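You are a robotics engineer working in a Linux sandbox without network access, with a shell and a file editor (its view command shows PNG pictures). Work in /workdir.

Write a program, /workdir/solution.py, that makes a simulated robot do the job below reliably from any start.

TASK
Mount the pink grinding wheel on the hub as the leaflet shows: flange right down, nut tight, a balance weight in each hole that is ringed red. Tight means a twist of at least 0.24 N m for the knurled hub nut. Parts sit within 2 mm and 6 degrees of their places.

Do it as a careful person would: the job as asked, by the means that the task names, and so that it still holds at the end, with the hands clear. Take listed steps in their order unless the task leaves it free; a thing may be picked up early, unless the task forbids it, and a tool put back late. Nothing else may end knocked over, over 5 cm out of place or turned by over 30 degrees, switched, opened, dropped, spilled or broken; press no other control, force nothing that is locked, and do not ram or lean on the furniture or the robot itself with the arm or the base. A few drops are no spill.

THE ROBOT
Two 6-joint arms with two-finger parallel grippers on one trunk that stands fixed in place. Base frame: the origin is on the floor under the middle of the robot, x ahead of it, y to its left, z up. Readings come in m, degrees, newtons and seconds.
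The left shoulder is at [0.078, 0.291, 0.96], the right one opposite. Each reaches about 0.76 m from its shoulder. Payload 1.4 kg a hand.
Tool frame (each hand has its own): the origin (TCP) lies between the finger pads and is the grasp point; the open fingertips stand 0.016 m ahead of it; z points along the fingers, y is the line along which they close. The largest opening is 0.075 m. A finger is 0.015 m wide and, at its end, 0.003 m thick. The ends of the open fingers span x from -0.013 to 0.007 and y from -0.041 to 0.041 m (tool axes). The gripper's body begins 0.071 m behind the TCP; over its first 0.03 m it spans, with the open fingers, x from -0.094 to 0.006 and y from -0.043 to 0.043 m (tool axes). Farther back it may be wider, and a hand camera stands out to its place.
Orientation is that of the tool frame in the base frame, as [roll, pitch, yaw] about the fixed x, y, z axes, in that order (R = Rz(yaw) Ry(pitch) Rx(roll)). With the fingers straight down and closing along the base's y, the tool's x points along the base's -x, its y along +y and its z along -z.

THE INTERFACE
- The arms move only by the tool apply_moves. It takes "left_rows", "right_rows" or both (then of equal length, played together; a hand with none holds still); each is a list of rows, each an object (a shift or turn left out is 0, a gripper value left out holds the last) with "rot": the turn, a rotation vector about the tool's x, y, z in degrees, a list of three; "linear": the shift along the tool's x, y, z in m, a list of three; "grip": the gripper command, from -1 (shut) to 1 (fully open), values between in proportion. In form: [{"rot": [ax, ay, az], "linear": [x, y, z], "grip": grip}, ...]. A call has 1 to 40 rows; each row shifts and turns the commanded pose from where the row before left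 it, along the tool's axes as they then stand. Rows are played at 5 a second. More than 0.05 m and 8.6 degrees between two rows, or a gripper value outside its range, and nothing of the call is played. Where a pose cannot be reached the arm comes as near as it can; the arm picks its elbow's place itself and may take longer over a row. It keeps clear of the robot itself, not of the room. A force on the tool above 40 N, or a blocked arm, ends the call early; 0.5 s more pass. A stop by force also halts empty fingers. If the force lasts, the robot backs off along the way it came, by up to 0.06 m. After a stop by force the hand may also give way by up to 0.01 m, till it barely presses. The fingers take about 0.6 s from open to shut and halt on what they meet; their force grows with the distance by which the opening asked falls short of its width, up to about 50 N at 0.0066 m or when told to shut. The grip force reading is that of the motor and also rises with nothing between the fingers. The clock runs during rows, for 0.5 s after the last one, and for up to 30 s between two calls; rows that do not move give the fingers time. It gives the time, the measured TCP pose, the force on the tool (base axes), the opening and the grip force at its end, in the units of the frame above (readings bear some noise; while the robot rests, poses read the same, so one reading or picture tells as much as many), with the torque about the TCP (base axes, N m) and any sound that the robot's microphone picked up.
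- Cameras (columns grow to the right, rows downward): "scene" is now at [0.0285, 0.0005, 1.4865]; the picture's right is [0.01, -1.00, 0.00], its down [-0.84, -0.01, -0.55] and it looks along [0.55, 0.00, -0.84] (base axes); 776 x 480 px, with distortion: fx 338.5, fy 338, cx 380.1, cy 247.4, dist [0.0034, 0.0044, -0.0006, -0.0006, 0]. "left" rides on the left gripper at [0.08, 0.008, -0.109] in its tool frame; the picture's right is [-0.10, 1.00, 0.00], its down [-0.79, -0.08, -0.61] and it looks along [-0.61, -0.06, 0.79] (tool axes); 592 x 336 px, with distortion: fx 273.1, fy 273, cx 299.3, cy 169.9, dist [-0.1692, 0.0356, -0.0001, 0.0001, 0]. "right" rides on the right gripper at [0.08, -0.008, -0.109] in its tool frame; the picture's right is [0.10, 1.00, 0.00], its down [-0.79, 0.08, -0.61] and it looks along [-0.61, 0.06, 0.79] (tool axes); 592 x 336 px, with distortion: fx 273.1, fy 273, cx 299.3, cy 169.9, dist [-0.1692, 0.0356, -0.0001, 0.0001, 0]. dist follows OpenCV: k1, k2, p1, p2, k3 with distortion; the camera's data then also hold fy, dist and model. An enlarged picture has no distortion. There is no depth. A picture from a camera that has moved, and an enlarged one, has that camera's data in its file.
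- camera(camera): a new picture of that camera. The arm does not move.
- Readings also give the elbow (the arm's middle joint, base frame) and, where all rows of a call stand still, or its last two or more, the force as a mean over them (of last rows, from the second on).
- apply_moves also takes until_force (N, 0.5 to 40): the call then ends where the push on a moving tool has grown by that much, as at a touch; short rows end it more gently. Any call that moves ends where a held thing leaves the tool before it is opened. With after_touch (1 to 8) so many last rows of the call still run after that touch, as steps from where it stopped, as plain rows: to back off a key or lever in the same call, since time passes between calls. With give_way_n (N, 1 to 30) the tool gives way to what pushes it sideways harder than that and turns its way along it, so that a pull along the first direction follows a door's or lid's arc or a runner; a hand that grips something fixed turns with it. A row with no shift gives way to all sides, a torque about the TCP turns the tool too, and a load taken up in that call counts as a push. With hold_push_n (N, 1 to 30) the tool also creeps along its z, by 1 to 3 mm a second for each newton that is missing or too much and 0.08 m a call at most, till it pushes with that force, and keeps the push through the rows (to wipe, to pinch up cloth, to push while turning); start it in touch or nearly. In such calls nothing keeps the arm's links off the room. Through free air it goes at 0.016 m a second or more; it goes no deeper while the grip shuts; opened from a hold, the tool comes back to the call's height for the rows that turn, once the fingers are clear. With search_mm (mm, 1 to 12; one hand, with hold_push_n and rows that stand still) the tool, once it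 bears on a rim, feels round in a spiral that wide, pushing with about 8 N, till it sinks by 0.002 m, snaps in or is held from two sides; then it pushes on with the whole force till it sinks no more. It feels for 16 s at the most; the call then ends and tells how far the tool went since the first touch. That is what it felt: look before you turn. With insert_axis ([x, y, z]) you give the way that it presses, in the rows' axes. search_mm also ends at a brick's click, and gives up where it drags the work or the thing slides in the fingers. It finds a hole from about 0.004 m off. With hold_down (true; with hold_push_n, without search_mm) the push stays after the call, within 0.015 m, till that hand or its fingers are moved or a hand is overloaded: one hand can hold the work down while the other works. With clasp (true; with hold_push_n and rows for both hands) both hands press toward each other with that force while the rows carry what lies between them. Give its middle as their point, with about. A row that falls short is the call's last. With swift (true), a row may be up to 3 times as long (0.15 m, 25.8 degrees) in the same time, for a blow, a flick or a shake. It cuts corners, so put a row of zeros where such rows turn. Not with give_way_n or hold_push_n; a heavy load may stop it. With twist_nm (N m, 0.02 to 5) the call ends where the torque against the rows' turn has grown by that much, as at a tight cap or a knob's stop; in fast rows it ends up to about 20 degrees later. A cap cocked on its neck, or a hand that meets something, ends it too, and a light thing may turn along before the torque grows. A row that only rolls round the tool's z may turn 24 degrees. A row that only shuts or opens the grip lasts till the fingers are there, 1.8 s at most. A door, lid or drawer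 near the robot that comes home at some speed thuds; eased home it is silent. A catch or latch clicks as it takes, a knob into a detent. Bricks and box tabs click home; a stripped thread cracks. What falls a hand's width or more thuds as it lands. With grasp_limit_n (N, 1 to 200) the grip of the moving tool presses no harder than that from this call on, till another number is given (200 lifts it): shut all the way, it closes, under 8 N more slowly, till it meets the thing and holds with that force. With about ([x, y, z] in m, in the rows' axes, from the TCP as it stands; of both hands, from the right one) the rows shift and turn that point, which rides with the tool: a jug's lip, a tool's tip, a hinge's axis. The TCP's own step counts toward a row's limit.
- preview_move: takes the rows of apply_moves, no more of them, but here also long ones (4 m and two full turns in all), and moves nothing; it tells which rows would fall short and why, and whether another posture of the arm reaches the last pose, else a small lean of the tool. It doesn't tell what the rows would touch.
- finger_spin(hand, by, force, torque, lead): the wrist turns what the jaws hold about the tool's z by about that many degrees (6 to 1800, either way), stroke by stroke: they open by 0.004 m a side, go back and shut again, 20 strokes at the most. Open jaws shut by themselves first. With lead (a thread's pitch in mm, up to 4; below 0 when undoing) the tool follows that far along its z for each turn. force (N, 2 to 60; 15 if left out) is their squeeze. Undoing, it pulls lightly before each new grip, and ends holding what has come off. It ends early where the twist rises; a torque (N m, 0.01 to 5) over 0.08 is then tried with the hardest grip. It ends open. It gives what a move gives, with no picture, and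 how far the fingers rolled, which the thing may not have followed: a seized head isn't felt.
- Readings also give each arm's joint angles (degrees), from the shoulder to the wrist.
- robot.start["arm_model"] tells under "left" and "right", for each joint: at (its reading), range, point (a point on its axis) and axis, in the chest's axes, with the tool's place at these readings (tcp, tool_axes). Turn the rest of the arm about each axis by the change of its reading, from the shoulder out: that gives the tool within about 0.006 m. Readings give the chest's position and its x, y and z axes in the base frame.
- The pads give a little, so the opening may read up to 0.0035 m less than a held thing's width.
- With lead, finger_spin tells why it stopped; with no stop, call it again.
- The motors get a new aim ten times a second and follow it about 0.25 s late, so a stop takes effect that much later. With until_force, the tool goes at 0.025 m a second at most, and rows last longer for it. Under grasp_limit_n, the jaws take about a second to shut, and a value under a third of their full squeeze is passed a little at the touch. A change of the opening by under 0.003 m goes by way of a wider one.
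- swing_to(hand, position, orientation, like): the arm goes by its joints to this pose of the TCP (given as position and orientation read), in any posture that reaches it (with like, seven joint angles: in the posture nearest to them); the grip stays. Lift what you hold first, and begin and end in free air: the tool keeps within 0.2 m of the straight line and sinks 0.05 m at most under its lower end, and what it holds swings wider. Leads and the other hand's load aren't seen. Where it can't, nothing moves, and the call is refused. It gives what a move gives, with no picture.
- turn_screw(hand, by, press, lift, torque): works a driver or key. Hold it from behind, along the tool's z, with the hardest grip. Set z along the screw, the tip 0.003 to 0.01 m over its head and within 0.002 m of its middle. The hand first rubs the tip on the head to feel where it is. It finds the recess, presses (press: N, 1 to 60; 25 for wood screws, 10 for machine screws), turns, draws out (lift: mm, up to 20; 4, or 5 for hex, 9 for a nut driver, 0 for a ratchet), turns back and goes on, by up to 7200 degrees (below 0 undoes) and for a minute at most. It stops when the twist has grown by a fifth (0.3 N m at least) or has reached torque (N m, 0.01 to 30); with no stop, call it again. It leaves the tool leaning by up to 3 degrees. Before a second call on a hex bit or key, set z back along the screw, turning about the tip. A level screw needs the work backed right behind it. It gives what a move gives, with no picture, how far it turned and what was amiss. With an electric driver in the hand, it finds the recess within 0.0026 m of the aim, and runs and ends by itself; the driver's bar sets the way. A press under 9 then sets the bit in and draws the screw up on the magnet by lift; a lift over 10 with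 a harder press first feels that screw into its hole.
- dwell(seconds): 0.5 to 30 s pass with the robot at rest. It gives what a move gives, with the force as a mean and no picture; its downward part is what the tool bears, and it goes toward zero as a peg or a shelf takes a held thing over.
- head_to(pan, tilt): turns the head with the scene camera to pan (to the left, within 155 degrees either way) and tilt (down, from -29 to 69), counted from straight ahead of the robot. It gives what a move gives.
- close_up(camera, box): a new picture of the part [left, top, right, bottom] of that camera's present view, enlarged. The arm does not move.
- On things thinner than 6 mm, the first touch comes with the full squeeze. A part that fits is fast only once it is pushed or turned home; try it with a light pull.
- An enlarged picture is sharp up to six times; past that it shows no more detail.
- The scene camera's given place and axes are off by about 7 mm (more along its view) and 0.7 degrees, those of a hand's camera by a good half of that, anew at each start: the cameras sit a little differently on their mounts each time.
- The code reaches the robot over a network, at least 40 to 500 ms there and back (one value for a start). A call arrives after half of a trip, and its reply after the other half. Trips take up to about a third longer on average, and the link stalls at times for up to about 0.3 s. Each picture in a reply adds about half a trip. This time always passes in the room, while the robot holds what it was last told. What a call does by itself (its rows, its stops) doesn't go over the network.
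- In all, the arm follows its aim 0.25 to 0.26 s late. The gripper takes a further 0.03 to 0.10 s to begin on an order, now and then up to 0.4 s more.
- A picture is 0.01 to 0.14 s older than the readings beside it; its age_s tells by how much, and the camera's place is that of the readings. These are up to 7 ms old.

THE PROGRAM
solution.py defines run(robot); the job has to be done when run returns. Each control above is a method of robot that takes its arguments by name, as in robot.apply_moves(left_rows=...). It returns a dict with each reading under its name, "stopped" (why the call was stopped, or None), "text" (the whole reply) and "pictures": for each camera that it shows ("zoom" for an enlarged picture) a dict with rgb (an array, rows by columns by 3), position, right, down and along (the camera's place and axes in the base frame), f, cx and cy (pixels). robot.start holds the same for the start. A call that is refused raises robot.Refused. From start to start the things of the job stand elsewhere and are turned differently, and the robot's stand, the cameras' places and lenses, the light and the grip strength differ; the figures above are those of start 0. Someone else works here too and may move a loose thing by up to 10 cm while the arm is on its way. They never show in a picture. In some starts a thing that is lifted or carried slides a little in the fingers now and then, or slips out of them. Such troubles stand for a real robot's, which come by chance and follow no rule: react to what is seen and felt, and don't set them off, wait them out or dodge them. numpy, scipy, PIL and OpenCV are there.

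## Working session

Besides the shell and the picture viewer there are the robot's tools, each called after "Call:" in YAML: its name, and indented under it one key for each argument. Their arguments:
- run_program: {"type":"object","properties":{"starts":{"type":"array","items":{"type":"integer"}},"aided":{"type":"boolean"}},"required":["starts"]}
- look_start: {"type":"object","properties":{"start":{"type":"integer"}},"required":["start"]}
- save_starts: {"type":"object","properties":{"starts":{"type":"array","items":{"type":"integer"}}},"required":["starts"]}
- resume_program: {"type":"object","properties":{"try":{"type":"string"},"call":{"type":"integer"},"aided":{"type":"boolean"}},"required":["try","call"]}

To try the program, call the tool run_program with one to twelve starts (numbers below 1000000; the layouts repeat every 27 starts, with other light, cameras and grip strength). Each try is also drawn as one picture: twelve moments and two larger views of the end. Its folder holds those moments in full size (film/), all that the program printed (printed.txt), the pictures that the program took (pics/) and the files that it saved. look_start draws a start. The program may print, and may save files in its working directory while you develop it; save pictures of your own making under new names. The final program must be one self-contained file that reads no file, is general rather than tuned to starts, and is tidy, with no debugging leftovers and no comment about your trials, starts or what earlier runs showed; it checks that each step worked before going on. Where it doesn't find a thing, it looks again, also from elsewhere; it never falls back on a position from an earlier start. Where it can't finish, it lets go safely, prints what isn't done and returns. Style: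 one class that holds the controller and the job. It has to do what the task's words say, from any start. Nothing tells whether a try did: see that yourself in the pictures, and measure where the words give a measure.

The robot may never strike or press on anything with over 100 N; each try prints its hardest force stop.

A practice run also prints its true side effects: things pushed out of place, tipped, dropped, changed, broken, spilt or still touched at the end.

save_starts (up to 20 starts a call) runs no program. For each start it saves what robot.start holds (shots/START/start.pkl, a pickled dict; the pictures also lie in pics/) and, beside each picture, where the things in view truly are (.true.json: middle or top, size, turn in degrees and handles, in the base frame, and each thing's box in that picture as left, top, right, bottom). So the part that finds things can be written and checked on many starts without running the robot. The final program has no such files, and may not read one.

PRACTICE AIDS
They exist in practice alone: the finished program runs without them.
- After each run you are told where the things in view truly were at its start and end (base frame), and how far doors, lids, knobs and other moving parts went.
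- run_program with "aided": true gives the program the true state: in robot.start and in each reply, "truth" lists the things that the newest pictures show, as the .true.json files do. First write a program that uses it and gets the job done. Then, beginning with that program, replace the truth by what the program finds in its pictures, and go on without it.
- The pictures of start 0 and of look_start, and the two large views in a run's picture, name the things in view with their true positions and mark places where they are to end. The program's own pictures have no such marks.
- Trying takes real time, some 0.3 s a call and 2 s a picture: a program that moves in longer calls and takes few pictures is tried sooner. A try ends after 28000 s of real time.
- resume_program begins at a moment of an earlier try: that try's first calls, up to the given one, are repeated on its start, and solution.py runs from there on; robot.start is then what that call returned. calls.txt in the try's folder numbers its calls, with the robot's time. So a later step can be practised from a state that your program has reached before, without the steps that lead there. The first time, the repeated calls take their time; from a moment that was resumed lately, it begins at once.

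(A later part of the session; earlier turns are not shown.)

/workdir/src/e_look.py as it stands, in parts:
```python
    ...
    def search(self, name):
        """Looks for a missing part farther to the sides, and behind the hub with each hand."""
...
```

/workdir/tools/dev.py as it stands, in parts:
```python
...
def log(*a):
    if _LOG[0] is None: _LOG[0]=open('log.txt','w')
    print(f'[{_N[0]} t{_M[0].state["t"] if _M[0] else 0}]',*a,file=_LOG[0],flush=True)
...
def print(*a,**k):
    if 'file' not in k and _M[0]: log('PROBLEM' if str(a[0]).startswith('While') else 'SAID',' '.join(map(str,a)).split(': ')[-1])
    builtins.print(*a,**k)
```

Call:
run_program:
  starts: [102,103,104,105,106,107,108,109,110,111,112,113]

```text
start 102: the program ran to its end; ended at 955 s after 570 calls; force stops 0; side effects: none; picture: runs/066_start102/film.png
truly, at the start (base frame, m): pink grinding wheel middle [0.461, 0.319, 0.814], turned -98.0 degrees; wheel flange middle [0.63, 0.003, 0.751], turned 175.0 degrees; balance weight middle [0.471, -0.022, 0.766], turned -85.0 degrees; balance weight middle [0.533, -0.187, 0.751], turned -96.0 degrees; knurled hub nut middle [0.407, -0.018, 0.748], turned -31.0 degrees; small beech block middle [0.473, -0.044, 0.751], turned -85.0 degrees; wheel cradle middle [0.461, 0.319, 0.762], turned -98.0 degrees
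truly, at the end (base frame, m): pink grinding wheel middle [0.502, 0.1, 0.81], turned 104.0 degrees; wheel flange middle [0.502, 0.1, 0.829], turned -89.0 degrees; balance weight middle [0.502, 0.131, 0.832], turned -138.0 degrees; balance weight middle [0.524, 0.079, 0.832], turned -48.0 degrees; knurled hub nut middle [0.502, 0.1, 0.848], turned -72.0 degrees; wheel cradle middle [0.461, 0.319, 0.762], turned -98.0 degrees
While mounting the flange: the flange slipped out of the fingers.
The nut took a twist of 0.45 N m.
Done: wheel, flange, nut and both weights are mounted.

start 103: the program ran to its end; ended at 853 s after 440 calls; force stops 0; side effects: none; picture: runs/066_start103/film.png
truly, at the start (base frame, m): pink grinding wheel middle [0.526, 0.368, 0.814], turned -71.0 degrees; wheel flange middle [0.561, 0.007, 0.751], turned -85.0 degrees; balance weight middle [0.354, -0.057, 0.751], turned 1.0 degrees; balance weight middle [0.354, -0.091, 0.751], turned -35.0 degrees; knurled hub nut middle [0.375, 0.169, 0.748], turned 138.0 degrees; small beech block middle [0.442, -0.06, 0.751], turned -90.0 degrees; wheel cradle middle [0.526, 0.368, 0.762], turned -71.0 degrees
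truly, at the end (base frame, m): pink grinding wheel middle [0.502, 0.15, 0.81], turned 99.0 degrees; wheel flange middle [0.502, 0.15, 0.829], turned -90.0 degrees; balance weight middle [0.524, 0.128, 0.832], turned 45.0 degrees; balance weight middle [0.503, 0.18, 0.832], turned -73.0 degrees; knurled hub nut middle [0.502, 0.15, 0.848], turned 174.0 degrees
The nut took a twist of 0.39 N m.
Done: wheel, flange, nut and both weights are mounted.

start 104: the program ran to its end; ended at 872 s after 542 calls; force stops 0; side effects: none; picture: runs/066_start104/film.png
truly, at the start (base frame, m): pink grinding wheel middle [0.419, 0.337, 0.814], turned -73.0 degrees; wheel flange middle [0.574, 0.03, 0.751], turned 23.0 degrees; balance weight middle [0.347, 0.013, 0.751], turned 155.0 degrees; balance weight middle [0.448, -0.102, 0.751], turned -112.0 degrees; knurled hub nut middle [0.299, 0.194, 0.748], turned 128.0 degrees; small beech block middle [0.392, -0.06, 0.751], turned -90.0 degrees; wheel cradle middle [0.419, 0.337, 0.762], turned -73.0 degrees
truly, at the end (base frame, m): pink grinding wheel middle [0.452, 0.15, 0.81], turned -70.0 degrees; wheel flange middle [0.452, 0.15, 0.829], turned -89.0 degrees; balance weight middle [0.474, 0.129, 0.832], turned 126.0 degrees; balance weight middle [0.451, 0.181, 0.832], turned -150.0 degrees; knurled hub nut middle [0.452, 0.15, 0.848], turned 131.0 degrees; wheel cradle middle [0.419, 0.337, 0.762], turned -73.0 degrees
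The nut took a twist of 0.42 N m.
Done: wheel, flange, nut and both weights are mounted.

start 105: the program ran to its end; ended at 1126 s after 644 calls; force stops 0; side effects: none; picture: runs/066_start105/film.png
truly, at the start (base frame, m): pink grinding wheel middle [0.482, 0.25, 0.814], turned -128.0 degrees; wheel flange middle [0.61, -0.052, 0.751], turned 63.0 degrees; balance weight middle [0.394, -0.102, 0.751], turned -173.0 degrees; balance weight middle [0.431, -0.206, 0.751], turned 54.0 degrees; knurled hub nut middle [0.437, -0.024, 0.748], turned -134.0 degrees; small beech block middle [0.492, -0.11, 0.751], turned -90.0 degrees; wheel cradle middle [0.482, 0.25, 0.762], turned -128.0 degrees
truly, at the end (base frame, m): pink grinding wheel middle [0.552, 0.1, 0.81], turned -156.0 degrees; wheel flange middle [0.552, 0.1, 0.829], turned -89.0 degrees; balance weight middle [0.552, 0.131, 0.832], turned 157.0 degrees; balance weight middle [0.574, 0.079, 0.832], turned 101.0 degrees; knurled hub nut middle [0.552, 0.1, 0.848], turned -144.0 degrees
The nut took a twist of 0.43 N m.
Done: wheel, flange, nut and both weights are mounted.

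start 106: the program ran to its end; ended at 756 s after 541 calls; force stops 0; side effects: none; picture: runs/066_start106/film.png
truly, at the start (base frame, m): pink grinding wheel middle [0.519, 0.188, 0.814], turned -109.0 degrees; wheel flange middle [0.601, -0.052, 0.751], turned -85.0 degrees; balance weight middle [0.382, -0.121, 0.751], turned 51.0 degrees; balance weight middle [0.501, -0.189, 0.751], turned 75.0 degrees; knurled hub nut middle [0.447, -0.056, 0.748], turned -43.0 degrees; small beech block middle [0.442, -0.16, 0.751], turned -90.0 degrees; wheel cradle middle [0.519, 0.188, 0.762], turned -109.0 degrees
truly, at the end (base frame, m): pink grinding wheel middle [0.502, 0.05, 0.81], turned -145.0 degrees; wheel flange middle [0.502, 0.05, 0.829], turned -90.0 degrees; balance weight middle [0.502, 0.081, 0.832], turned 19.0 degrees; balance weight middle [0.524, 0.028, 0.832], turned 95.0 degrees; knurled hub nut middle [0.502, 0.05, 0.848], turned -71.0 degrees
The nut took a twist of 0.46 N m.
Done: wheel, flange, nut and both weights are mounted.

start 107: the program ran to its end; ended at 1027 s after 707 calls; force stops 0; side effects: none; picture: runs/066_start107/film.png
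truly, at the start (base frame, m): pink grinding wheel middle [0.412, 0.234, 0.814], turned -100.0 degrees; wheel flange middle [0.606, -0.024, 0.751], turned -9.0 degrees; balance weight middle [0.456, -0.044, 0.751], turned 53.0 degrees; balance weight middle [0.404, -0.109, 0.751], turned -25.0 degrees; knurled hub nut middle [0.421, 0.035, 0.748], turned 109.0 degrees; wheel cradle middle [0.412, 0.234, 0.762], turned -100.0 degrees; small beech block middle [0.492, -0.11, 0.751], turned -90.0 degrees
truly, at the end (base frame, m): pink grinding wheel middle [0.552, 0.1, 0.81], turned 142.0 degrees; wheel flange middle [0.552, 0.1, 0.829], turned -89.0 degrees; balance weight middle [0.551, 0.131, 0.832], turned 16.0 degrees; balance weight middle [0.574, 0.079, 0.832], turned 6.0 degrees; knurled hub nut middle [0.552, 0.1, 0.848], turned 48.0 degrees
While mounting the nut: the nut is not where it was.
The nut took a twist of 0.41 N m.
Done: wheel, flange, nut and both weights are mounted.

start 108: the program ran to its end; ended at 1063 s after 658 calls; force stops 0; side effects: none; picture: runs/066_start108/film.png
truly, at the start (base frame, m): pink grinding wheel middle [0.454, 0.209, 0.814], turned -65.0 degrees; wheel flange middle [0.591, -0.06, 0.751], turned 71.0 degrees; balance weight middle [0.373, -0.084, 0.751], turned -16.0 degrees; balance weight middle [0.503, -0.178, 0.751], turned -109.0 degrees; knurled hub nut middle [0.41, 0.051, 0.748], turned -154.0 degrees; small beech block middle [0.442, -0.16, 0.751], turned -90.0 degrees; wheel cradle middle [0.454, 0.209, 0.762], turned -65.0 degrees; bronze cage cover middle [0.602, 0.525, 0.757], turned -90.0 degrees; ribbed beech block middle [0.602, 0.525, 0.747], turned -90.0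 degrees; steel roller middle [0.588, 0.624, 0.761], turned -90.0 degrees
truly, at the end (base frame, m): pink grinding wheel middle [0.502, 0.05, 0.81], turned -69.0 degrees; wheel flange middle [0.502, 0.05, 0.829], turned -88.0 degrees; balance weight middle [0.524, 0.029, 0.832], turned 167.0 degrees; balance weight middle [0.501, 0.08, 0.832], turned -122.0 degrees; knurled hub nut middle [0.502, 0.05, 0.848], turned -171.0 degrees
The nut took a twist of 1.04 N m.
While mounting the first weight: the first weight is not where it was.
Done: wheel, flange, nut and both weights are mounted.

start 109: the program ran to its end; ended at 886 s after 645 calls; force stops 0; side effects: none; picture: runs/066_start109/film.png
truly, at the start (base frame, m): pink grinding wheel middle [0.529, 0.329, 0.814], turned -122.0 degrees; wheel flange middle [0.65, -0.072, 0.751], turned 147.0 degrees; balance weight middle [0.439, -0.05, 0.751], turned -106.0 degrees; balance weight middle [0.398, -0.09, 0.751], turned -165.0 degrees; knurled hub nut middle [0.415, 0.093, 0.748], turned -73.0 degrees; wheel cradle middle [0.529, 0.329, 0.762], turned -122.0 degrees; small beech block middle [0.492, -0.06, 0.751], turned -90.0 degrees
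truly, at the end (base frame, m): pink grinding wheel middle [0.552, 0.15, 0.81], turned -156.0 degrees; wheel flange middle [0.552, 0.15, 0.829], turned -91.0 degrees; balance weight middle [0.573, 0.128, 0.832], turned -45.0 degrees; balance weight middle [0.552, 0.181, 0.832], turned 163.0 degrees; knurled hub nut middle [0.552, 0.15, 0.848], turned -117.0 degrees
The nut took a twist of 0.45 N m.
Done: wheel, flange, nut and both weights are mounted.

start 110: the program ran to its end; ended at 883 s after 621 calls; force stops 0; side effects: none; picture: runs/066_start110/film.png
truly, at the start (base frame, m): pink grinding wheel middle [0.46, 0.215, 0.814], turned -103.0 degrees; wheel flange middle [0.678, 0.025, 0.751], turned -43.0 degrees; balance weight middle [0.444, -0.148, 0.751], turned 89.0 degrees; balance weight middle [0.562, -0.193, 0.751], turned 48.0 degrees; knurled hub nut middle [0.441, -0.007, 0.748], turned 57.0 degrees; wheel cradle middle [0.46, 0.215, 0.762], turned -103.0 degrees; small beech block middle [0.492, -0.11, 0.751], turned -90.0 degrees
truly, at the end (base frame, m): pink grinding wheel middle [0.552, 0.1, 0.81], turned 147.0 degrees; wheel flange middle [0.552, 0.1, 0.829], turned -91.0 degrees; balance weight middle [0.552, 0.13, 0.832], turned 27.0 degrees; balance weight middle [0.574, 0.078, 0.832], turned 93.0 degrees; knurled hub nut middle [0.552, 0.1, 0.848], turned 42.0 degrees
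While mounting the flange: the flange is not where it was.
The nut took a twist of 0.45 N m.
Done: wheel, flange, nut and both weights are mounted.

start 111: the program ran to its end; ended at 844 s after 534 calls; force stops 0; side effects: none; picture: runs/066_start111/film.png
truly, at the start (base frame, m): pink grinding wheel middle [0.438, 0.369, 0.814], turned -112.0 degrees; wheel flange middle [0.492, -0.018, 0.751], turned -120.0 degrees; balance weight middle [0.405, 0.004, 0.751], turned 131.0 degrees; balance weight middle [0.475, -0.126, 0.751], turned 36.0 degrees; knurled hub nut middle [0.267, 0.153, 0.748], turned -83.0 degrees; wheel cradle middle [0.438, 0.369, 0.762], turned -112.0 degrees; leaflet middle [0.669, 0.239, 0.873], turned -91.0 degrees; small beech block middle [0.392, -0.06, 0.751], turned -90.0 degrees
truly, at the end (base frame, m): pink grinding wheel middle [0.452, 0.15, 0.81], turned 160.0 degrees; wheel flange middle [0.452, 0.15, 0.829], turned -90.0 degrees; balance weight middle [0.474, 0.129, 0.832], turned -169.0 degrees; balance weight middle [0.452, 0.181, 0.832], turned 6.0 degrees; knurled hub nut middle [0.452, 0.15, 0.848], turned -61.0 degrees; wheel cradle middle [0.444, 0.368, 0.762], turned -111.0 degrees
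While mounting the wheel: the wheel slipped out of the fingers.
The nut took a twist of 0.60 N m.
Done: wheel, flange, nut and both weights are mounted.

start 112: the program ran to its end; ended at 866 s after 662 calls; force stops 0; side effects: none; picture: runs/066_start112/film.png
truly, at the start (base frame, m): pink grinding wheel middle [0.414, 0.164, 0.814], turned -63.0 degrees; wheel flange middle [0.55, -0.066, 0.751], turned -21.0 degrees; balance weight middle [0.386, -0.036, 0.751], turned 40.0 degrees; balance weight middle [0.376, -0.179, 0.751], turned -165.0 degrees; knurled hub nut middle [0.362, 0.021, 0.748], turned -31.0 degrees; small beech block middle [0.442, -0.16, 0.751], turned -90.0 degrees; wheel cradle middle [0.414, 0.164, 0.762], turned -63.0 degrees
truly, at the end (base frame, m): pink grinding wheel middle [0.502, 0.05, 0.81], turned -68.0 degrees; wheel flange middle [0.502, 0.05, 0.829], turned -89.0 degrees; balance weight middle [0.501, 0.081, 0.832], turned 2.0 degrees; balance weight middle [0.524, 0.029, 0.832], turned -104.0 degrees; knurled hub nut middle [0.502, 0.05, 0.848], turned -81.0 degrees
The nut took a twist of 0.42 N m.
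Done: wheel, flange, nut and both weights are mounted.

start 113: the program ran to its end; ended at 919 s after 550 calls; force stops 0; side effects: none; picture: runs/066_start113/film.png
truly, at the start (base frame, m): pink grinding wheel middle [0.606, 0.159, 0.814], turned -73.0 degrees; wheel flange middle [0.539, -0.114, 0.751], turned -28.0 degrees; balance weight middle [0.371, -0.088, 0.751], turned 144.0 degrees; balance weight middle [0.373, -0.127, 0.751], turned -151.0 degrees; knurled hub nut middle [0.44, -0.014, 0.748], turned -127.0 degrees; small beech block middle [0.442, -0.16, 0.751], turned -90.0 degrees; wheel cradle middle [0.606, 0.159, 0.762], turned -73.0 degrees
truly, at the end (base frame, m): pink grinding wheel middle [0.502, 0.05, 0.81], turned -24.0 degrees; wheel flange middle [0.502, 0.05, 0.829], turned -88.0 degrees; balance weight middle [0.501, 0.08, 0.832], turned 112.0 degrees; balance weight middle [0.525, 0.029, 0.832], turned -120.0 degrees; knurled hub nut middle [0.502, 0.05, 0.848], turned -174.0 degrees
The nut took a twist of 0.84 N m.
Done: wheel, flange, nut and both weights are mounted.
```

```bash
cd /workdir; for s in 108 113 111 103; do echo == $s; grep -E "TWIST|TEXT|SAID" runs/066_start$s/log.txt | tail -14 | cut -c1-170; done; grep -il "crack" runs/06*/log.txt
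```

```text
== 108
[438 t665.2]   TWIST 20 0.13 Mz 0.13 nut h 5.1
[445 t684.9]   TWIST 20 0.09 Mz 0.09 nut h 4.5
[467 t718.7]   TWIST 20 0.07 Mz 0.07 nut h 3.9
[474 t739.3]   TWIST 20 0.12 Mz 0.12 nut h 3.4
[481 t760.3]   TWIST 20 0.07 Mz 0.07 nut h 2.7
[488 t781.2]   TWIST 20 0.15 Mz 0.15 nut h 2.0
[495 t800.1]   TWIST 20 0.11 Mz 0.11 nut h 1.4
[502 t820.8]   TWIST 20 0.11 Mz 0.11 nut h 0.8
[512 t834.9] TEXT apply_moves ['stopped in row 12 (left hand): the torque grew by the amount asked; the commanded pose is now the measured one']
[513 t840.2]   TWIST 20 None Mz 0.02 nut h 0.2
[520 t851.8]   TWIST 1 0.45 Mz 0.45 nut h -0.1
[521 t854.0]   TWIST 1 1.15 Mz 1.15 nut h -0.1
[523 t856.9] SAID The nut took a twist of 1.04 N m.
[658 t1061.2] SAID wheel, flange, nut and both weights are mounted.
== 113
[363 t576.0]   TWIST 20 0.08 Mz 0.08 nut h 5.0
[370 t596.6]   TWIST 20 0.12 Mz 0.12 nut h 4.4
[377 t618.3]   TWIST 20 0.14 Mz 0.14 nut h 3.7
[384 t638.4]   TWIST 20 0.12 Mz 0.12 nut h 3.1
[391 t658.3]   TWIST 20 0.1 Mz 0.1 nut h 2.5
[398 t678.6]   TWIST 20 0.12 Mz 0.12 nut h 1.8
[405 t699.2]   TWIST 20 0.1 Mz 0.1 nut h 1.2
[412 t719.9]   TWIST 20 0.1 Mz 0.1 nut h 0.7
[419 t731.4] TEXT apply_moves ['stopped in row 8 (left hand): the torque grew by the amount asked; the commanded pose is now the measured one']
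[420 t735.5]   TWIST 20 None Mz 0.09 nut h 0.0
[427 t745.8]   TWIST 1 0.37 Mz 0.37 nut h -0.2
[428 t748.0]   TWIST 1 0.94 Mz 0.94 nut h -0.2
[430 t751.1] SAID The nut took a twist of 0.84 N m.
[550 t917.3] SAID wheel, flange, nut and both weights are mounted.
== 111
[293 t407.1]   TWIST 30 0.12 Mz 0.12 nut h 9.0
[300 t431.9]   TWIST 30 0.07 Mz 0.07 nut h 8.1
[307 t454.6]   TWIST 30 0.09 Mz 0.09 nut h 7.1
[314 t476.5]   TWIST 30 0.13 Mz 0.13 nut h 6.2
[321 t500.8]   TWIST 30 0.09 Mz 0.09 nut h 5.2
[343 t537.9]   TWIST 30 0.13 Mz 0.13 nut h 4.2
[350 t561.5]   TWIST 30 0.11 Mz 0.11 nut h 3.3
[360 t590.4]   TWIST 30 0.12 Mz 0.12 nut h 2.3
[376 t624.8]   TWIST 30 0.1 Mz 0.1 nut h 1.4
[383 t638.9] TEXT apply_moves ['stopped in row 21 (left hand): the torque grew by the amount asked; the commanded pose is now the measured one']
[384 t646.3]   TWIST 30 None Mz -0.08 nut h 0.4
[394 t661.8]   TWIST 1 0.72 Mz 0.72 nut h -0.1
[396 t664.7] SAID The nut took a twist of 0.60 N m.
[534 t842.3] SAID wheel, flange, nut and both weights are mounted.
== 103
[239 t402.6]   TWIST 30 0.11 Mz 0.11 nut h 9.3
[246 t429.9]   TWIST 30 0.11 Mz 0.11 nut h 8.4
[253 t457.9]   TWIST 30 0.06 Mz 0.06 nut h 7.4
[263 t486.5]   TWIST 30 0.08 Mz 0.08 nut h 6.5
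[270 t514.1]   TWIST 30 0.09 Mz 0.09 nut h 5.5
[280 t543.8]   TWIST 30 0.11 Mz 0.11 nut h 4.6
[287 t567.3]   TWIST 30 0.12 Mz 0.12 nut h 3.6
[294 t594.2]   TWIST 30 0.09 Mz 0.09 nut h 2.7
[301 t621.7]   TWIST 30 0.03 Mz 0.03 nut h 1.8
[308 t636.5] TEXT apply_moves ['stopped in row 22 (left hand): the torque grew by the amount asked; the commanded pose is now the measured one']
[309 t644.4]   TWIST 30 None Mz -0.13 nut h 0.9
[316 t659.0]   TWIST 1 0.49 Mz 0.49 nut h 0.3
[318 t662.0] SAID The nut took a twist of 0.39 N m.
[440 t849.6] SAID wheel, flange, nut and both weights are mounted.
```

```bash
cd /workdir; python3 tools/sm.py 066 | cut -c1-210
```

```text
== 066_start102 <wh .17 -3.0 -22.3> 
  #35 wh l90 c3.8: s1 s2 | s7 d s11 d W W R <wh .86 -0.1 0.4> 
  #106 fl r40 c13.0: s5 s3 |DOWN (#123 'heard: thud', 'stopped in row 8 (right hand): the held thing left the t) 
  #124 !! the flange slipped out of the fingers. <fl .29 0.0 -8.0> 
  #137 fl r40 c13.1: s1 s13 | s32 d d s8 d W W R <fl .78 0.3 0.8> 
  #237 nu l20 c1.9: s3 s3 | s14 d W R <fl .71 0.3 0.8> <nu .83 0.1 10.1> 
  #292 screw: s8 16x ..None 0.33 0.35 0.34 0.54 <fl .72 0.3 0.7> <nu .83 -0.0 0.8> 
  #445 fi r45 c8.5: s3 s5 | s35 d W R <fl .76 0.3 0.7> <fi .82 0.1 0.7> 
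  #522 se l25 c3.9: s1 s9 | s5 d W R <fl .74 0.3 0.7> <se .71 0.4 0.5>
== 066_start103 <wh .18 -2.1 -18.6> 
  #35 wh l90 c5.5: s2 | s7 d s15 d W R <wh .86 0.2 0.1> 
  #105 fl l30 c1.8: s1 s3 | s11 d s14 d W R <fl .79 -0.3 0.9> 
  #174 nu l20 c1.4: s1 s1 | s14 d W R <fl .71 -0.3 0.8> <nu .84 -0.2 10.0> 
  #225 screw: s8 11x ..0.12 0.09 0.03 None 0.49 <fl .73 -0.3 0.9> <nu .88 -0.0 0.9> 
  #331 fi l10 c7.8: s1 s15 | s8 d W R <fl .74 -0.3 0.9> <fi .79 -0.3 1.0> 
  #389 se l25 c2.0: s1 s3 | s17 d R <fl .75 -0.3 0.9> <se .73 -0.2 1.0>
== 066_start104 <wh .23 1.6 -24.1> 
  #35 wh l90 c8.8: s1 | s11 d s7 d W R <wh .85 0.1 0.3> 
  #99 fl l30 c3.3: s1 s5 | s8 d s17 d W W R <fl .71 -0.1 0.7> 
  #173 nu l20 c1.0: s1 s13 | s14 d W R <fl .67 -0.1 0.7> <nu .75 0.0 10.2> 
  #236 screw: s8 80x ..0.19 0.27 0.38 0.39 0.52 <fl .75 0.2 0.9> <nu .70 0.0 1.0> 
  #437 fi l5 c3.3: s1 s7 | s14 d R <fl .76 0.1 0.9> <fi .74 0.2 0.7> 
  #490 se l25 c2.3: s3 s5 | s14 d R <fl .76 0.2 0.9> <se .65 0.4 0.3>
== 066_start105 <wh .18 -2.5 -18.4> 
  #34 wh r90 c1.4: s1 | s7 d s27 d W R <wh .83 0.1 4.1> s3 s5 W <wh .84 0.2 0.2> 
  #138 fl r35 c13.6: s3 s9 |DOWN W W R <fl .32 0.5 -8.3> 
  #177 fl l25 c1.8: s3 s3 | s8 d W s35 d W R <fl .78 -0.1 1.0> 
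  #269 nu l25 c1.2: s1 s7 | s11 d W R <fl .72 -0.1 1.0> <nu .78 -0.0 10.1> 
  #323 screw: s5 39x ..None 0.16 0.35 0.45 0.54 <fl .72 0.2 0.8> <nu .81 -0.0 0.9> 
  #515 fi l30 c2.6: s1 s5 | s35 d R <fl .72 0.3 0.7> <fi .69 0.2 0.8> 
  #587 se r50 c10.3: s3 s1 | s20 d W R <fl .71 0.3 0.7> <se .77 0.2 0.3>
== 066_start106 <wh .20 -3.9 -20.3> 
  #35 wh r90 c1.7: s1 s1 | s11 d s23 d W R <wh .83 0.0 0.1> 
  #116 fl r35 c1.7: s5 s1 | s8 d s23 d W R <fl .76 -0.0 0.8> 
  #193 nu l20 c3.9: s3 s7 | s8 d W R <fl .68 -0.0 0.9> <nu .81 0.1 9.8> 
  #246 screw: s5 19x ..None 0.29 0.33 0.47 0.58 <fl .73 0.2 0.7> <nu .81 -0.0 0.8> 
  #429 fi l25 c2.4: s1 s3 | s20 d W R <fl .75 0.2 0.6> <fi .79 0.4 0.2> 
  #487 se r40 c9.0: s1 s3 | s17 d W R <fl .74 0.2 0.6> <se .82 0.2 0.6>
== 066_start107 <wh .15 -25.6 -9.9> 
  #38 wh r90 c1.8: s2 | s11 d s47 d W R <wh .83 0.1 0.3> 
  #143 fl r40 c15.7: s1 s3 |DOWN W W W R <fl .21 0.2 -7.9> 
  #175 fl r45 c3.5: s1 s11 | s17 d d s38 d d W W R <fl .69 0.1 0.9> 
  #291 nu l25 c3.1: 
  #294 !! the nut is not where it was. <fl .70 0.1 0.9> <nu .24 7.7 -2.1> 
  #305 nu l35 c5.2: s3 s21 | s14 d W R <fl .65 0.2 0.9> <nu .78 0.1 9.8> 
  #378 screw: s5 19x ..0.11 0.07 0.12 None 0.53 <fl .66 0.3 0.7> <nu .75 0.1 0.8> 
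  #549 fi l35 c2.7: s3 s3 | s26 d R <fl .70 0.4 0.6> <fi .65 0.5 0.7> 
  #612 se r50 c10.4: s1 s1 | s60 d W R <fl .68 0.4 0.6> <se .79 0.1 0.4>
== 066_start108 <wh .18 -2.7 -21.9> 
  #35 wh l90 c3.2: s2 | s11 d s11 d W R <wh .78 0.0 3.8> s5 W <wh .84 0.1 0.3> 
  #125 fl r30 c12.5: s1 s7 |DOWN W W R <fl .28 -0.0 -8.1> 
  #160 fl l20 c1.5: s3 s5 | s11 d d s14 d d d W R <fl .82 0.1 0.5> 
  #242 nu l25 c1.3: s3 s40 | s56 d W R <fl .79 0.1 0.5> <nu .79 -0.0 9.9> 
  #376 screw: s11 17x ..0.11 0.11 None 0.45 1.15 <fl .79 0.1 0.3> <nu .80 -0.0 0.8> 
  #536 fi l25 c1.9: 
  #539 !! the first weight is not where it was. <fl .83 0.1 0.3> <fi .23 -0.6 -1.6> 
  #549 fi r50 c19.3: s1 s3 | s17 d R <fl .79 0.1 0.3> <fi .80 -0.1 0.5> 
  #602 se l45 c5.0: s3 s9 | s11 d W R <fl .78 0.2 0.3> <se .76 0.4 0.3>
== 066_start109 <wh .17 -2.1 -18.3> 
  #34 wh r90 c2.7: s2 | s11 d s7 d W R <wh .82 0.1 4.7> s2 s5 W <wh .82 0.1 0.2> 
  #122 fl r40 c13.3: s3 s9 |DOWN W W R <fl .27 -0.0 -8.3> 
  #161 fl l20 c1.0: s1 s5 | s20 d W s44 d W W R <fl .79 0.3 0.6> 
  #277 nu l20 c7.1: s1 s3 | s38 d R <fl .73 0.2 0.7> <nu .78 0.1 9.7> 
  #351 screw: s5 23x ..0.18 0.29 0.35 0.45 0.55 <fl .76 0.4 0.5> <nu .81 0.1 0.5> 
  #526 fi l35 c14.3: s1 s1 | s17 d W R <fl .79 0.4 0.5> <fi .72 0.2 0.3> 
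  #579 se l35 c2.8: s1 s3 | s32 d R <fl .80 0.4 0.5> <se .61 0.6 0.2>
== 066_start110 <wh .17 -5.0 -12.0> 
  #38 wh r90 c1.8: s2 | s7 d s11 d W R <wh .84 0.1 0.3> 
  #103 fl r55 c231.3: s3 s3 |DOWN W W R <fl .26 0.4 -7.7> 
  #136 fl l20 c1.4: 
  #139 !! the flange is not where it was. <fl .28 0.3 -7.5> 
  #150 fl l20 c1.4: s3 s3 | s5 d s26 d W W R <fl .77 -0.2 0.7> 
  #230 nu l25 c1.6: s1 s3 | s17 d R <fl .72 -0.2 0.8> <nu .76 -0.1 9.8> 
  #283 screw: s14 37x ..0.1 None 0.39 0.41 0.56 <fl .73 0.1 0.8> <nu .85 -0.0 0.8> 
  #509 fi l35 c3.4: s5 s3 | s23 d W R <fl .74 0.2 0.8> <fi .69 0.2 0.6> 
  #574 se r50 c11.2: s1 s5 | s8 d W R <fl .72 0.1 0.8> <se .77 0.1 0.8>
== 066_start111 <wh .18 -3.8 -12.6> 
  #34 wh l90 c9.5: s2 
  #44 !! the wheel slipped out of the fingers. <wh .19 -3.8 -14.5> 
  #58 wh l15 c5.7: s3 s3 s5 d W R <wh .87 1.9 9.8> s1 s5 W <wh .86 0.0 0.4> 
  #119 fl l20 c0.8: s1 s3 | s11 d s44 d W W R <fl .76 0.1 1.0> 
  #221 nu l20 c1.0: s1 s5 | s20 d R <fl .66 0.1 0.9> <nu .85 0.1 10.2> 
  #279 screw: s8 11x ..0.11 0.12 0.1 None 0.72 <fl .72 0.2 1.0> <nu .81 -0.0 1.0> 
  #409 fi l5 c4.3: s1 s11 | s14 d W R <fl .74 0.2 1.0> <fi .75 0.3 0.9> 
  #469 se l35 c3.1: s3 s3 | s29 d R <fl .72 0.2 1.0> <se .72 0.4 0.7>
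== 066_start112 <wh .19 -2.7 -21.6> 
  #41 wh l90 c4.7: | s7 d s11 d W R <wh .81 0.1 0.2> 
  #104 fl r25 c1.8: s3 s7 | s53 d | (#245 'stopped in row 7 (right hand): the arm was blocked; the commanded pose ) s14 d s32 d W W R <fl .84 0.1 0.8> 
  #325 nu l20 c1.8: s1 s3 | s29 d W R <fl .78 0.1 0.8> <nu .80 0.1 10.0> 
  #393 screw: s11 18x ..0.13 None 0.27 0.41 0.51 <fl .78 0.2 0.3> <nu .80 0.0 0.7> 
  #560 fi l25 c2.0: s3 s3 | s14 d R <fl .79 0.2 0.3> <fi .75 0.5 0.4> 
  #611 se r40 c8.7: s1 s9 | s11 d R <fl .78 0.2 0.3> <se .77 -0.0 0.6>
== 066_start113 <wh .21 -0.3 -23.7> 
  #35 wh l90 c3.8: s2 | s7 d s15 d W R <wh .83 0.2 0.4> 
  #104 fl r30 c2.2: s1 s5 | s8 d s14 d W W R <fl .71 -0.1 0.9> 
  #175 nu l25 c4.4: s1 s40 | s29 d R <fl .68 0.1 0.8> <nu .75 -0.0 9.9> 
  #277 screw: s5 37x ..0.1 0.1 None 0.37 0.94 <fl .72 0.1 0.7> <nu .76 -0.0 0.8> 
  #443 fi r45 c8.5: s3 s5 | s8 d W R <fl .70 0.1 0.8> <fi .80 0.1 1.1> 
  #493 se l25 c1.9: s1 s3 | s23 d R <fl .72 0.1 0.7> <se .65 0.2 1.0>
```

```bash
cd /workdir; cat > /tmp/tw.py <<'EOF'
import json,sys,glob,numpy as np
np.set_printoptions(precision=1,suppress=True,linewidth=200)
for d in sorted(glob.glob('runs/%s_start*'%sys.argv[1])):
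    P=[json.loads(l) for l in open(d+'/plays.jsonl')]
    T=[p for p in P if p['who']=='twist_to']
    print(d)
    for p in T[-3:]:
        c=np.array(p['cmds'][-1]);a=np.array(p['after']);b=np.array(p['before'])
        print('  ',p['n'],'st' if p['stopped'] else '  ','moved',a-b,'lead',c-a,'F',p['F'],'M',p['M'],'j6tq %.2f'%((abs(c-a)[5]-p['lag'][5])/5.7))
EOF
python3 /tmp/tw.py 066
```

```text
runs/066_start102
   428    moved [ 0.   0.7 -0.9 -0.6  0.   7.6] lead [ 0.3  0.9 -1.3 -2.  -0.2  2.5] F [-12.3, 4.6, -0.4] M [-0.07, -0.35, 0.35] j6tq 0.30
   429    moved [ 0.  -0.6  0.7 -1.9  0.1  7.1] lead [-0.5 -1.7  1.  -1.4  0.7  3. ] F [6.4, -2.6, -0.1] M [0.11, 0.16, 0.34] j6tq 0.38
   430    moved [-0.  -0.1  0.4 -1.6  0.1  6.7] lead [-0.5 -0.1 -0.7 -1.2  0.9  3.8] F [-5.0, 2.5, -0.2] M [0.09, 0.15, 0.54] j6tq 0.53
runs/066_start103
   301    moved [ -6.2  -1.6   2.8  -0.8  10.2 218.8] lead [ 0.4 -1.4 -0.4  2.  -2.   0.8] F [6.2, -3.1, -1.0] M [0.0, 0.23, 0.03] j6tq -0.07
   309 st moved [ -4.5   6.9 -12.4  -1.1   8.6 129.4] lead [-1.3 -9.4 14.2  2.7 -0.4 90.4] F [-1.6, 0.9, 0.4] M [-0.09, 0.1, -0.13] j6tq 15.65
   316    moved [ 0.1  0.4 -0.6 -0.5 -0.3  5.3] lead [-0.1  1.9 -1.2 -1.7 -1.   3.4] F [-10.1, 1.7, 0.9] M [-0.02, 0.12, 0.49] j6tq 0.38
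runs/066_start104
   420    moved [-0.1  1.  -1.6  0.4  0.2  6.5] lead [-0.8  1.8 -1.6  1.5  0.8  3.2] F [-6.7, 1.9, 0.4] M [0.21, 0.13, 0.38] j6tq 0.40
   421    moved [-0.2  1.6 -2.7  1.4  0.   7.4] lead [-0.9  1.4 -0.9  1.   0.   3. ] F [-8.3, 2.7, 0.0] M [-0.07, 0.02, 0.39] j6tq 0.36
   422    moved [-0.3  1.1 -1.9  0.8 -0.   6.2] lead [-1.   1.4 -0.9  0.9 -0.8  3.9] F [-8.4, 3.1, -0.4] M [-0.02, -0.03, 0.52] j6tq 0.52
runs/066_start105
   498    moved [ 0.4 -4.   7.8 -8.7  2.2  8.8] lead [ 0.4 -2.3  0.7 -1.   1.9  2.1] F [9.1, -6.9, -0.4] M [0.17, -0.01, 0.35] j6tq 0.21
   499    moved [ 0.5 -2.8  5.5 -6.6  2.7  7.8] lead [ 0.5 -2.5  0.9 -1.2  2.2  2.9] F [8.4, -7.3, -0.4] M [0.13, 0.02, 0.45] j6tq 0.35
   500    moved [ 0.8 -2.6  4.9 -6.1  3.8  8.4] lead [ 0.5 -2.3  0.7 -0.7  2.   2.7] F [8.7, -7.8, 0.1] M [0.25, 0.01, 0.54] j6tq 0.32
runs/066_start106
   412    moved [ 0.2 -2.6  4.9 -5.6  1.2  7.7] lead [ 0.6 -2.   1.5 -1.8  1.6  2.9] F [7.7, -7.7, 2.0] M [-0.02, -0.1, 0.33] j6tq 0.33
   413    moved [ 0.4 -2.3  4.4 -5.2  2.   8. ] lead [ 0.6 -1.9  1.3 -1.5  1.4  3.1] F [7.1, -6.0, 1.8] M [0.18, 0.01, 0.47] j6tq 0.34
   414    moved [ 0.3 -1.9  3.6 -4.4  2.1  7.6] lead [ 0.6 -1.8  1.2 -1.3  1.4  3.5] F [6.7, -6.2, 0.9] M [0.15, -0.03, 0.58] j6tq 0.42
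runs/066_start107
   519    moved [  9.7   0.9  -1.2   1.   54.  122.8] lead [ 1.1  1.3 -0.4  1.1  0.7  1.3] F [-11.5, 0.0, 0.4] M [0.16, 0.01, 0.12] j6tq 0.05
   527 st moved [  8.8  -5.5  10.8 -11.8  48.9 105.3] lead [  2.    7.7 -12.8  14.3   5.9  18.8] F [6.4, -2.3, 2.5] M [0.1, 0.01, -0.14] j6tq 3.11
   534    moved [ 0.2 -3.7  7.2 -7.2  1.1  6.8] lead [ 0.9 -1.6  0.9 -0.6  1.7  2.6] F [8.1, -7.8, 2.4] M [0.32, 0.23, 0.53] j6tq 0.27
runs/066_start108
   513 st moved [  3.7 -14.8  28.  -33.6  21.9  71.4] lead [  5.4  17.7 -31.3  35.9  28.6  85.5] F [-4.2, 2.6, -1.8] M [0.04, -0.12, 0.02] j6tq 14.82
   520    moved [ 0.5 -3.7  6.9 -6.7  1.   5.9] lead [ 0.6 -2.   0.7 -2.   1.3  2.8] F [8.1, -8.4, 1.8] M [0.17, 0.01, 0.45] j6tq 0.33
   521    moved [-0.  -2.3  4.4 -4.8  0.6  5.2] lead [ 0.1 -2.4  1.4 -2.9  2.   5.9] F [9.3, -7.9, 0.4] M [0.26, 0.27, 1.15] j6tq 0.85
runs/066_start109
   509    moved [ 0.6 -1.7  3.4 -4.2  3.3  7.6] lead [ 0.6 -1.6  0.8 -0.6  1.6  2.7] F [8.6, -4.6, 0.5] M [0.05, -0.04, 0.35] j6tq 0.27
   510    moved [ 0.7 -1.3  2.5 -3.1  3.6  7.3] lead [ 0.7 -1.5  0.8 -0.6  1.7  2.9] F [8.4, -5.4, 2.0] M [0.13, 0.1, 0.45] j6tq 0.32
   511    moved [ 0.8 -0.6  1.2 -1.7  3.8  6.9] lead [ 0.7 -1.8  1.5 -1.1  1.8  3.5] F [8.6, -5.0, 1.0] M [-0.01, 0.02, 0.55] j6tq 0.42
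runs/066_start110
   492    moved [ 0.5 -2.8  5.1 -5.5  1.8  7.2] lead [ 0.6 -1.8  0.6 -1.5  1.1  2.4] F [9.7, -6.2, 1.9] M [0.03, 0.16, 0.39] j6tq 0.25
   493    moved [ 0.4 -2.8  5.4 -6.   2.2  7.8] lead [ 0.5 -2.1  1.3 -2.1  1.1  3. ] F [8.6, -7.1, 0.9] M [0.01, -0.08, 0.41] j6tq 0.35
   494    moved [ 0.4 -2.4  4.7 -5.5  2.3  7.7] lead [ 0.6 -2.2  1.5 -2.2  1.5  3.5] F [7.8, -6.6, 1.5] M [-0.09, -0.04, 0.56] j6tq 0.44
runs/066_start111
   376    moved [ -3.2   0.2   0.2   0.4  20.  222.9] lead [-0.3  2.5 -3.2  1.7 -2.8  0.2] F [-6.5, 2.4, -0.8] M [-0.27, -0.08, 0.1] j6tq -0.15
   384 st moved [ -2.   -0.6   1.4 -14.8  14.9 129.9] lead [-1.5  3.3 -4.2 16.6  2.3 92.9] F [-3.9, 2.6, -0.3] M [-0.06, -0.08, -0.08] j6tq 16.10
   394    moved [ 0.1 -0.7  1.1 -1.9 -0.3  4.3] lead [ 0.2 -1.7  1.5 -2.9 -1.5  4.6] F [5.6, -4.4, 2.7] M [0.04, 0.27, 0.72] j6tq 0.61
runs/066_start112
   543    moved [ 0.2 -3.2  5.9 -6.1  0.6  6.8] lead [ 0.6 -2.1  1.5 -1.5  1.7  2.5] F [6.6, -7.2, 1.8] M [0.01, -0.27, 0.27] j6tq 0.25
   544    moved [ 0.3 -3.2  6.1 -6.6  1.4  8.2] lead [ 0.6 -1.4  0.3 -0.4  1.7  2.5] F [7.1, -7.3, 1.6] M [0.24, -0.07, 0.41] j6tq 0.25
   545    moved [ 0.3 -1.8  3.4 -4.2  1.8  7.4] lead [ 0.5 -1.8  1.1 -1.1  1.6  3.2] F [8.6, -7.7, 1.7] M [0.15, 0.03, 0.51] j6tq 0.38
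runs/066_start113
   420 st moved [  1.3 -11.3  21.3 -26.   10.3  42.6] lead [  7.2  14.9 -25.7  30.7  40.2 113.9] F [2.7, -2.3, 1.0] M [0.23, 0.18, 0.09] j6tq 19.75
   427    moved [ 0.5 -3.4  6.3 -6.6  1.1  7. ] lead [ 0.4 -2.   0.7 -1.3  1.4  2.6] F [8.4, -7.1, -0.6] M [0.1, -0.01, 0.37] j6tq 0.23
   428    moved [ 0.3 -2.4  4.6 -5.   1.1  5.5] lead [ 0.4 -2.   0.8 -1.7  1.7  5.4] F [8.4, -8.3, 1.2] M [0.23, 0.18, 0.94] j6tq 0.72
```

```bash
cd /workdir; cat > /tmp/tw2.py <<'EOF'
import re,glob,numpy as np
for d in sorted(glob.glob('runs/06[256]_start*')+glob.glob('runs/05[04]_start*')):
    try: L=open(d+'/log.txt').read().split('\n')
    except OSError: continue
    out=[];idle=[];h0=None
    for l in L:
        m=re.search(r'TWIST (\d+) (\S+) Mz (\S+) nut h (\S+)',l)
        if m:
            n,r,mz,h=m.groups()
            if n=='1':
                if h!=h0: out.append(f'[h{h}]')
                h0=h;out.append('%d'%round(100*float(r)) if r!='None' else 'N')
            else:
                h0=None
                if r=='None': out.append(f'N(h{h})')
                else: idle.append(float(r))
    if idle: print(d[-8:].replace('start',''),'idle %.2f'%np.median(idle),'last %.2f'%idle[-1],' '.join(out))
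EOF
python3 /tmp/tw2.py | cut -c1-330
```

```text
_54 idle 0.11 last 0.13 N(h-0.1) [h-0.0] 25 44 47 53
_56 idle 0.11 last 0.12 N(h7.1) [h6.9] 9 12 13 9 13 12 14 8 12 16 14 13 10 13 14 11 9 N(h0.5) [h0.5] 14 11 12 13 11 10 9 13 13 13 9 14 24 35 12 16 18 N(h-0.1) [h-0.0] 29 43 52
_57 idle 0.10 last 0.09 N(h0.7) [h0.0] 27 44 52
_58 idle 0.09 last 0.05 N(h0.1) [h0.0] 39 42 51
_59 idle 0.12 last 0.10 N(h0.4) [h-0.0] 46 101
_60 idle 0.12 last 0.11 N(h0.6) [h0.1] 42 45 62
_61 idle 0.10 last 0.10 N(h9.1) [h9.1] 17 16 15 14 12 13 11 18 15 15 11 15 13 13 14 13 12 13 11 9 9 10 N(h7.6) [h7.7] 17 14 15 15 13 16 10 14 13 15 14 13 15 14 14 11 14 16 11 12 9 10 N(h6.9) [h6.9] 8 19 18 8 13 11 11 10 14 14 18 12 14 9 11 16 14 10 11 14 13 13 N(h5.6) [h5.5] 10 12 13 13 14 13 15 16 12 14 12 15 11 14 14 16 9 17 9
_62 idle 0.11 last 0.08 N(h0.4) [h-0.1] 44 76
_63 idle 0.10 last 0.12 N(h9.1) [h9.0] 11 5 11 11 11 7 11 13 14 16 10 11 10 12 15 11 10 6 11 8 N(h0.3) [h0.0] 38 54
_64 idle 0.10 last 0.10 N(h7.2) [h7.3] 16 15 12 10 16 14 11 13 13 13 9 16 9 10 14 13 12 11 9 N(h5.2) [h5.4] 9 15 11 18 11 12 14 18 14 14 10 13 12 12 15 15 11 11 6 N(h4.8) [h4.7] 12 9 14 12 15 11 12 14 12 12 15 12 10 15 11 14 11 10 11 N(h4.1) [h3.6] 11 10 14 14 13 11 12 12 16 14 13 16 12 12 11 10 12 12 11 N(h1.1) [h0.6] 15 11 10 
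_65 idle 0.12 last 0.12 N(h9.1) [h9.0] 12 8 11 10 10 14 16 9 11 8 12 15 10 12 10 11 12 13 12 12 10 11 12 10 10 5 10 12 14 11 N(h0.3) [h-0.0] 48 21 29 45 51
_66 idle 0.09 last 0.10 N(h0.0) [h0.0] 46 94
_67 idle 0.11 last 0.10 N(h0.6) [h0.3] 51
_68 idle 0.11 last 0.11 N(h0.5) [h-0.0] N 80
_70 idle 0.10 last 0.11 N(h0.5) [h-0.1] 13 15 17 35 43 55
_71 idle 0.09 last 0.09 N(h2.6) [h2.1] 8 6 9 7 10 11 11 10 12 13 12 7 10 17 11 13 7 10 12 13 8 15 13 14 12 13 10 13 10 8 11 N(h0.2) [h-0.1] 21 34 55
_72 idle 0.09 last 0.06 N(h7.7) [h7.7] 11 11 12 11 9 10 14 12 14 12 15 15 12 14 14 16 12 10 10 12 N(h4.3) [h5.1] 14 10 12 12 12 11 13 13 11 12 12 14 9 14 11 13 12 13 8 8 N(h2.2) [h3.2] 9 11 10 13 11 11 11 9 11 9 11 15 14 12 11 15 8 10 12 11 N(h0.0) [h-0.1] 33 45 51
_73 idle 0.08 last 0.09 N(h9.4) [h9.5] 11 11 11 11 7 12 11 8 11 8 5 8 6 11 9 13 15 13 12 7 5 11 9 13 11 9 9 8 10 7 9 N(h0.1) [h-0.2] 48
_74 idle 0.09 last 0.08 N(h0.4) [h-0.1] 27 41 46 53
_75 idle 0.10 last 0.13 N(h0.5) [h-0.1] 44 23 34 48 56
_76 idle 0.10 last 0.08 N(h0.9) [h0.2] 52
_82 idle 0.09 last 0.09 N(h0.4) [h-0.2] 75
_77 idle 0.10 last 0.10 N(h9.1) [h9.1] 11 11 10 6 10 10 12 8 10 13 7 13 11 10 12 11 7 11 8 10 11 10 8 9 10 8 8 7 13 9 9 N(h0.3) [h0.1] 27 41 52
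_78 idle 0.10 last 0.09 N(h3.4) [h3.3] 9 8 11 13 12 12 11 8 14 13 10 15 13 12 12 13 12 10 N(h0.0) [h-0.1] 47 55
_79 idle 0.11 last 0.11 N(h0.0) [h-0.1] 25 36 42 52
_80 idle 0.11 last 0.10 N(h0.4) [h-0.0] 17 24 35 45 58
_81 idle 0.12 last 0.08 N(h9.0) [h8.9] 11 9 13 14 12 9 12 10 8 14 16 15 14 16 12 15 11 11 10 7 N(h0.1) [h0.0] 59
_83 idle 0.10 last 0.06 N(h0.4) [h-0.0] 46 102
_84 idle 0.10 last 0.11 N(h9.0) [h8.3] 5 9 11 11 4 11 10 9 7 14 12 5 9 7 9 12 10 7 16 9 9 14 9 8 9 12 6 10 10 12 10 N(h0.3) [h-0.1] 21 39 50
_85 idle 0.09 last 0.15 N(h-0.1) [h-0.1] 12 15 20 26 42 48
_86 idle 0.10 last 0.10 N(h0.4) [h0.4] 48 67
_87 idle 0.13 last 0.13 N(h0.7) [h0.1] 26 36 44 19 23 26 38 48 57
_88 idle 0.12 last 0.14 N(h8.9) [h9.0] 11 12 16 12 10 14 10 15 15 14 15 10 12 13 12 14 12 9 9 10 N(h8.4) [h8.3] 15 14 11 12 16 10 14 13 12 9 13 14 11 11 13 12 13 14 9 12 N(h7.7) [h7.6] 10 12 14 10 12 12 14 13 14 14 11 12 9 14 11 14 5 10 12 9 N(h7.0) [h7.2] 12 12 9 15 15 12 11 12 14 14 13 10 13 13 9 12 12 12 12 9 N(h3.9) [h3.8] 1
100 idle 0.08 last 0.09 N(h0.2) [h0.0] 33 44 43 61
101 idle 0.11 last 0.13 N(h0.0) [h-0.1] 18 30 37 49 62
_90 idle 0.09 last 0.07 N(h0.2) [h0.1] 9 9 16 18 31 39 47 50
_91 idle 0.12 last 0.12 N(h-0.1) [h-0.2] N [h-0.1] N N [h-0.2] N [h-0.1] N N 75
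_92 idle 0.10 last 0.12 N(h6.0) [h6.0] 12 13 11 10 10 7 12 10 14 13 10 10 12 10 9 12 12 10 14 11 12 9 11 10 13 10 8 7 11 13 N(h0.4) [h-0.1] 37 47 65
_93 idle 0.09 last 0.09 N(h0.3) [h-0.2] 16 27 38 49
_94 idle 0.11 last 0.10 N(h0.5) [h0.2] 29 50 59
_95 idle 0.12 last 0.16 N(h0.6) [h0.1] 37 67
_96 idle 0.11 last 0.12 N(h0.6) [h0.3] 47 72
_97 idle 0.10 last 0.10 N(h8.9) [h8.8] 12 11 11 14 9 13 11 13 13 11 13 12 9 15 8 7 11 8 N(h0.5) [h-0.0] 22 40 45 56
_98 idle 0.10 last 0.10 N(h9.4) [h9.3] 14 10 12 9 10 10 13 9 13 8 9 13 13 12 9 13 9 8 10 14 10 13 11 7 9 11 11 10 9 12 N(h0.9) [h0.4] 44 94
_99 idle 0.11 last 0.09 N(h9.0) [h8.9] 8 11 10 14 14 14 12 15 10 17 12 15 13 13 15 13 14 9 9 12 N(h0.3) [h0.0] 51
102 idle 0.09 last 0.11 N(h0.1) [h-0.2] 33 35 34 54
103 idle 0.09 last 0.03 N(h0.9) [h0.3] 49
104 idle 0.10 last 0.09 N(h2.3) [h2.3] 12 13 11 12 13 11 7 10 9 6 7 6 10 11 10 10 13 6 9 9 4 10 14 8 9 14 8 11 12 14 11 N(h1.3) [h1.2] 10 8 10 9 11 7 7 11 9 12 12 10 13 13 14 11 12 11 8 11 8 9 10 7 9 10 14 12 7 8 10 N(h0.3) [h0.2] 26 36 16 19 27 38 39 52
105 idle 0.11 last 0.15 N(h3.9) [h3.9] 12 9 11 11 13 14 11 12 10 13 10 14 12 10 13 13 14 10 N(h0.1) [h-0.1] 16 35 45 54
106 idle 0.12 last 0.07 N(h0.1) [h-0.1] 29 33 47 58
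107 idle 0.12 last 0.12 N(h0.3) [h-0.1] 53
108 idle 0.11 last 0.11 N(h0.2) [h-0.1] 45 115
109 idle 0.10 last 0.05 N(h0.3) [h-0.2] 41 16 18 29 35 45 55
110 idle 0.11 last 0.10 N(h8.9) [h8.8] 10 12 14 11 10 12 13 14 15 10 9 11 9 12 12 14 9 N(h0.4) [h-0.0] 39 41 56
111 idle 0.11 last 0.10 N(h0.4) [h-0.1] 72
112 idle 0.09 last 0.13 N(h0.2) [h-0.0] 27 41 51
113 idle 0.10 last 0.10 N(h7.6) [h7.6] 12 14 16 13 17 16 12 11 16 15 9 11 15 11 13 12 12 9 10 6 N(h0.0) [h-0.2] 37 94
```

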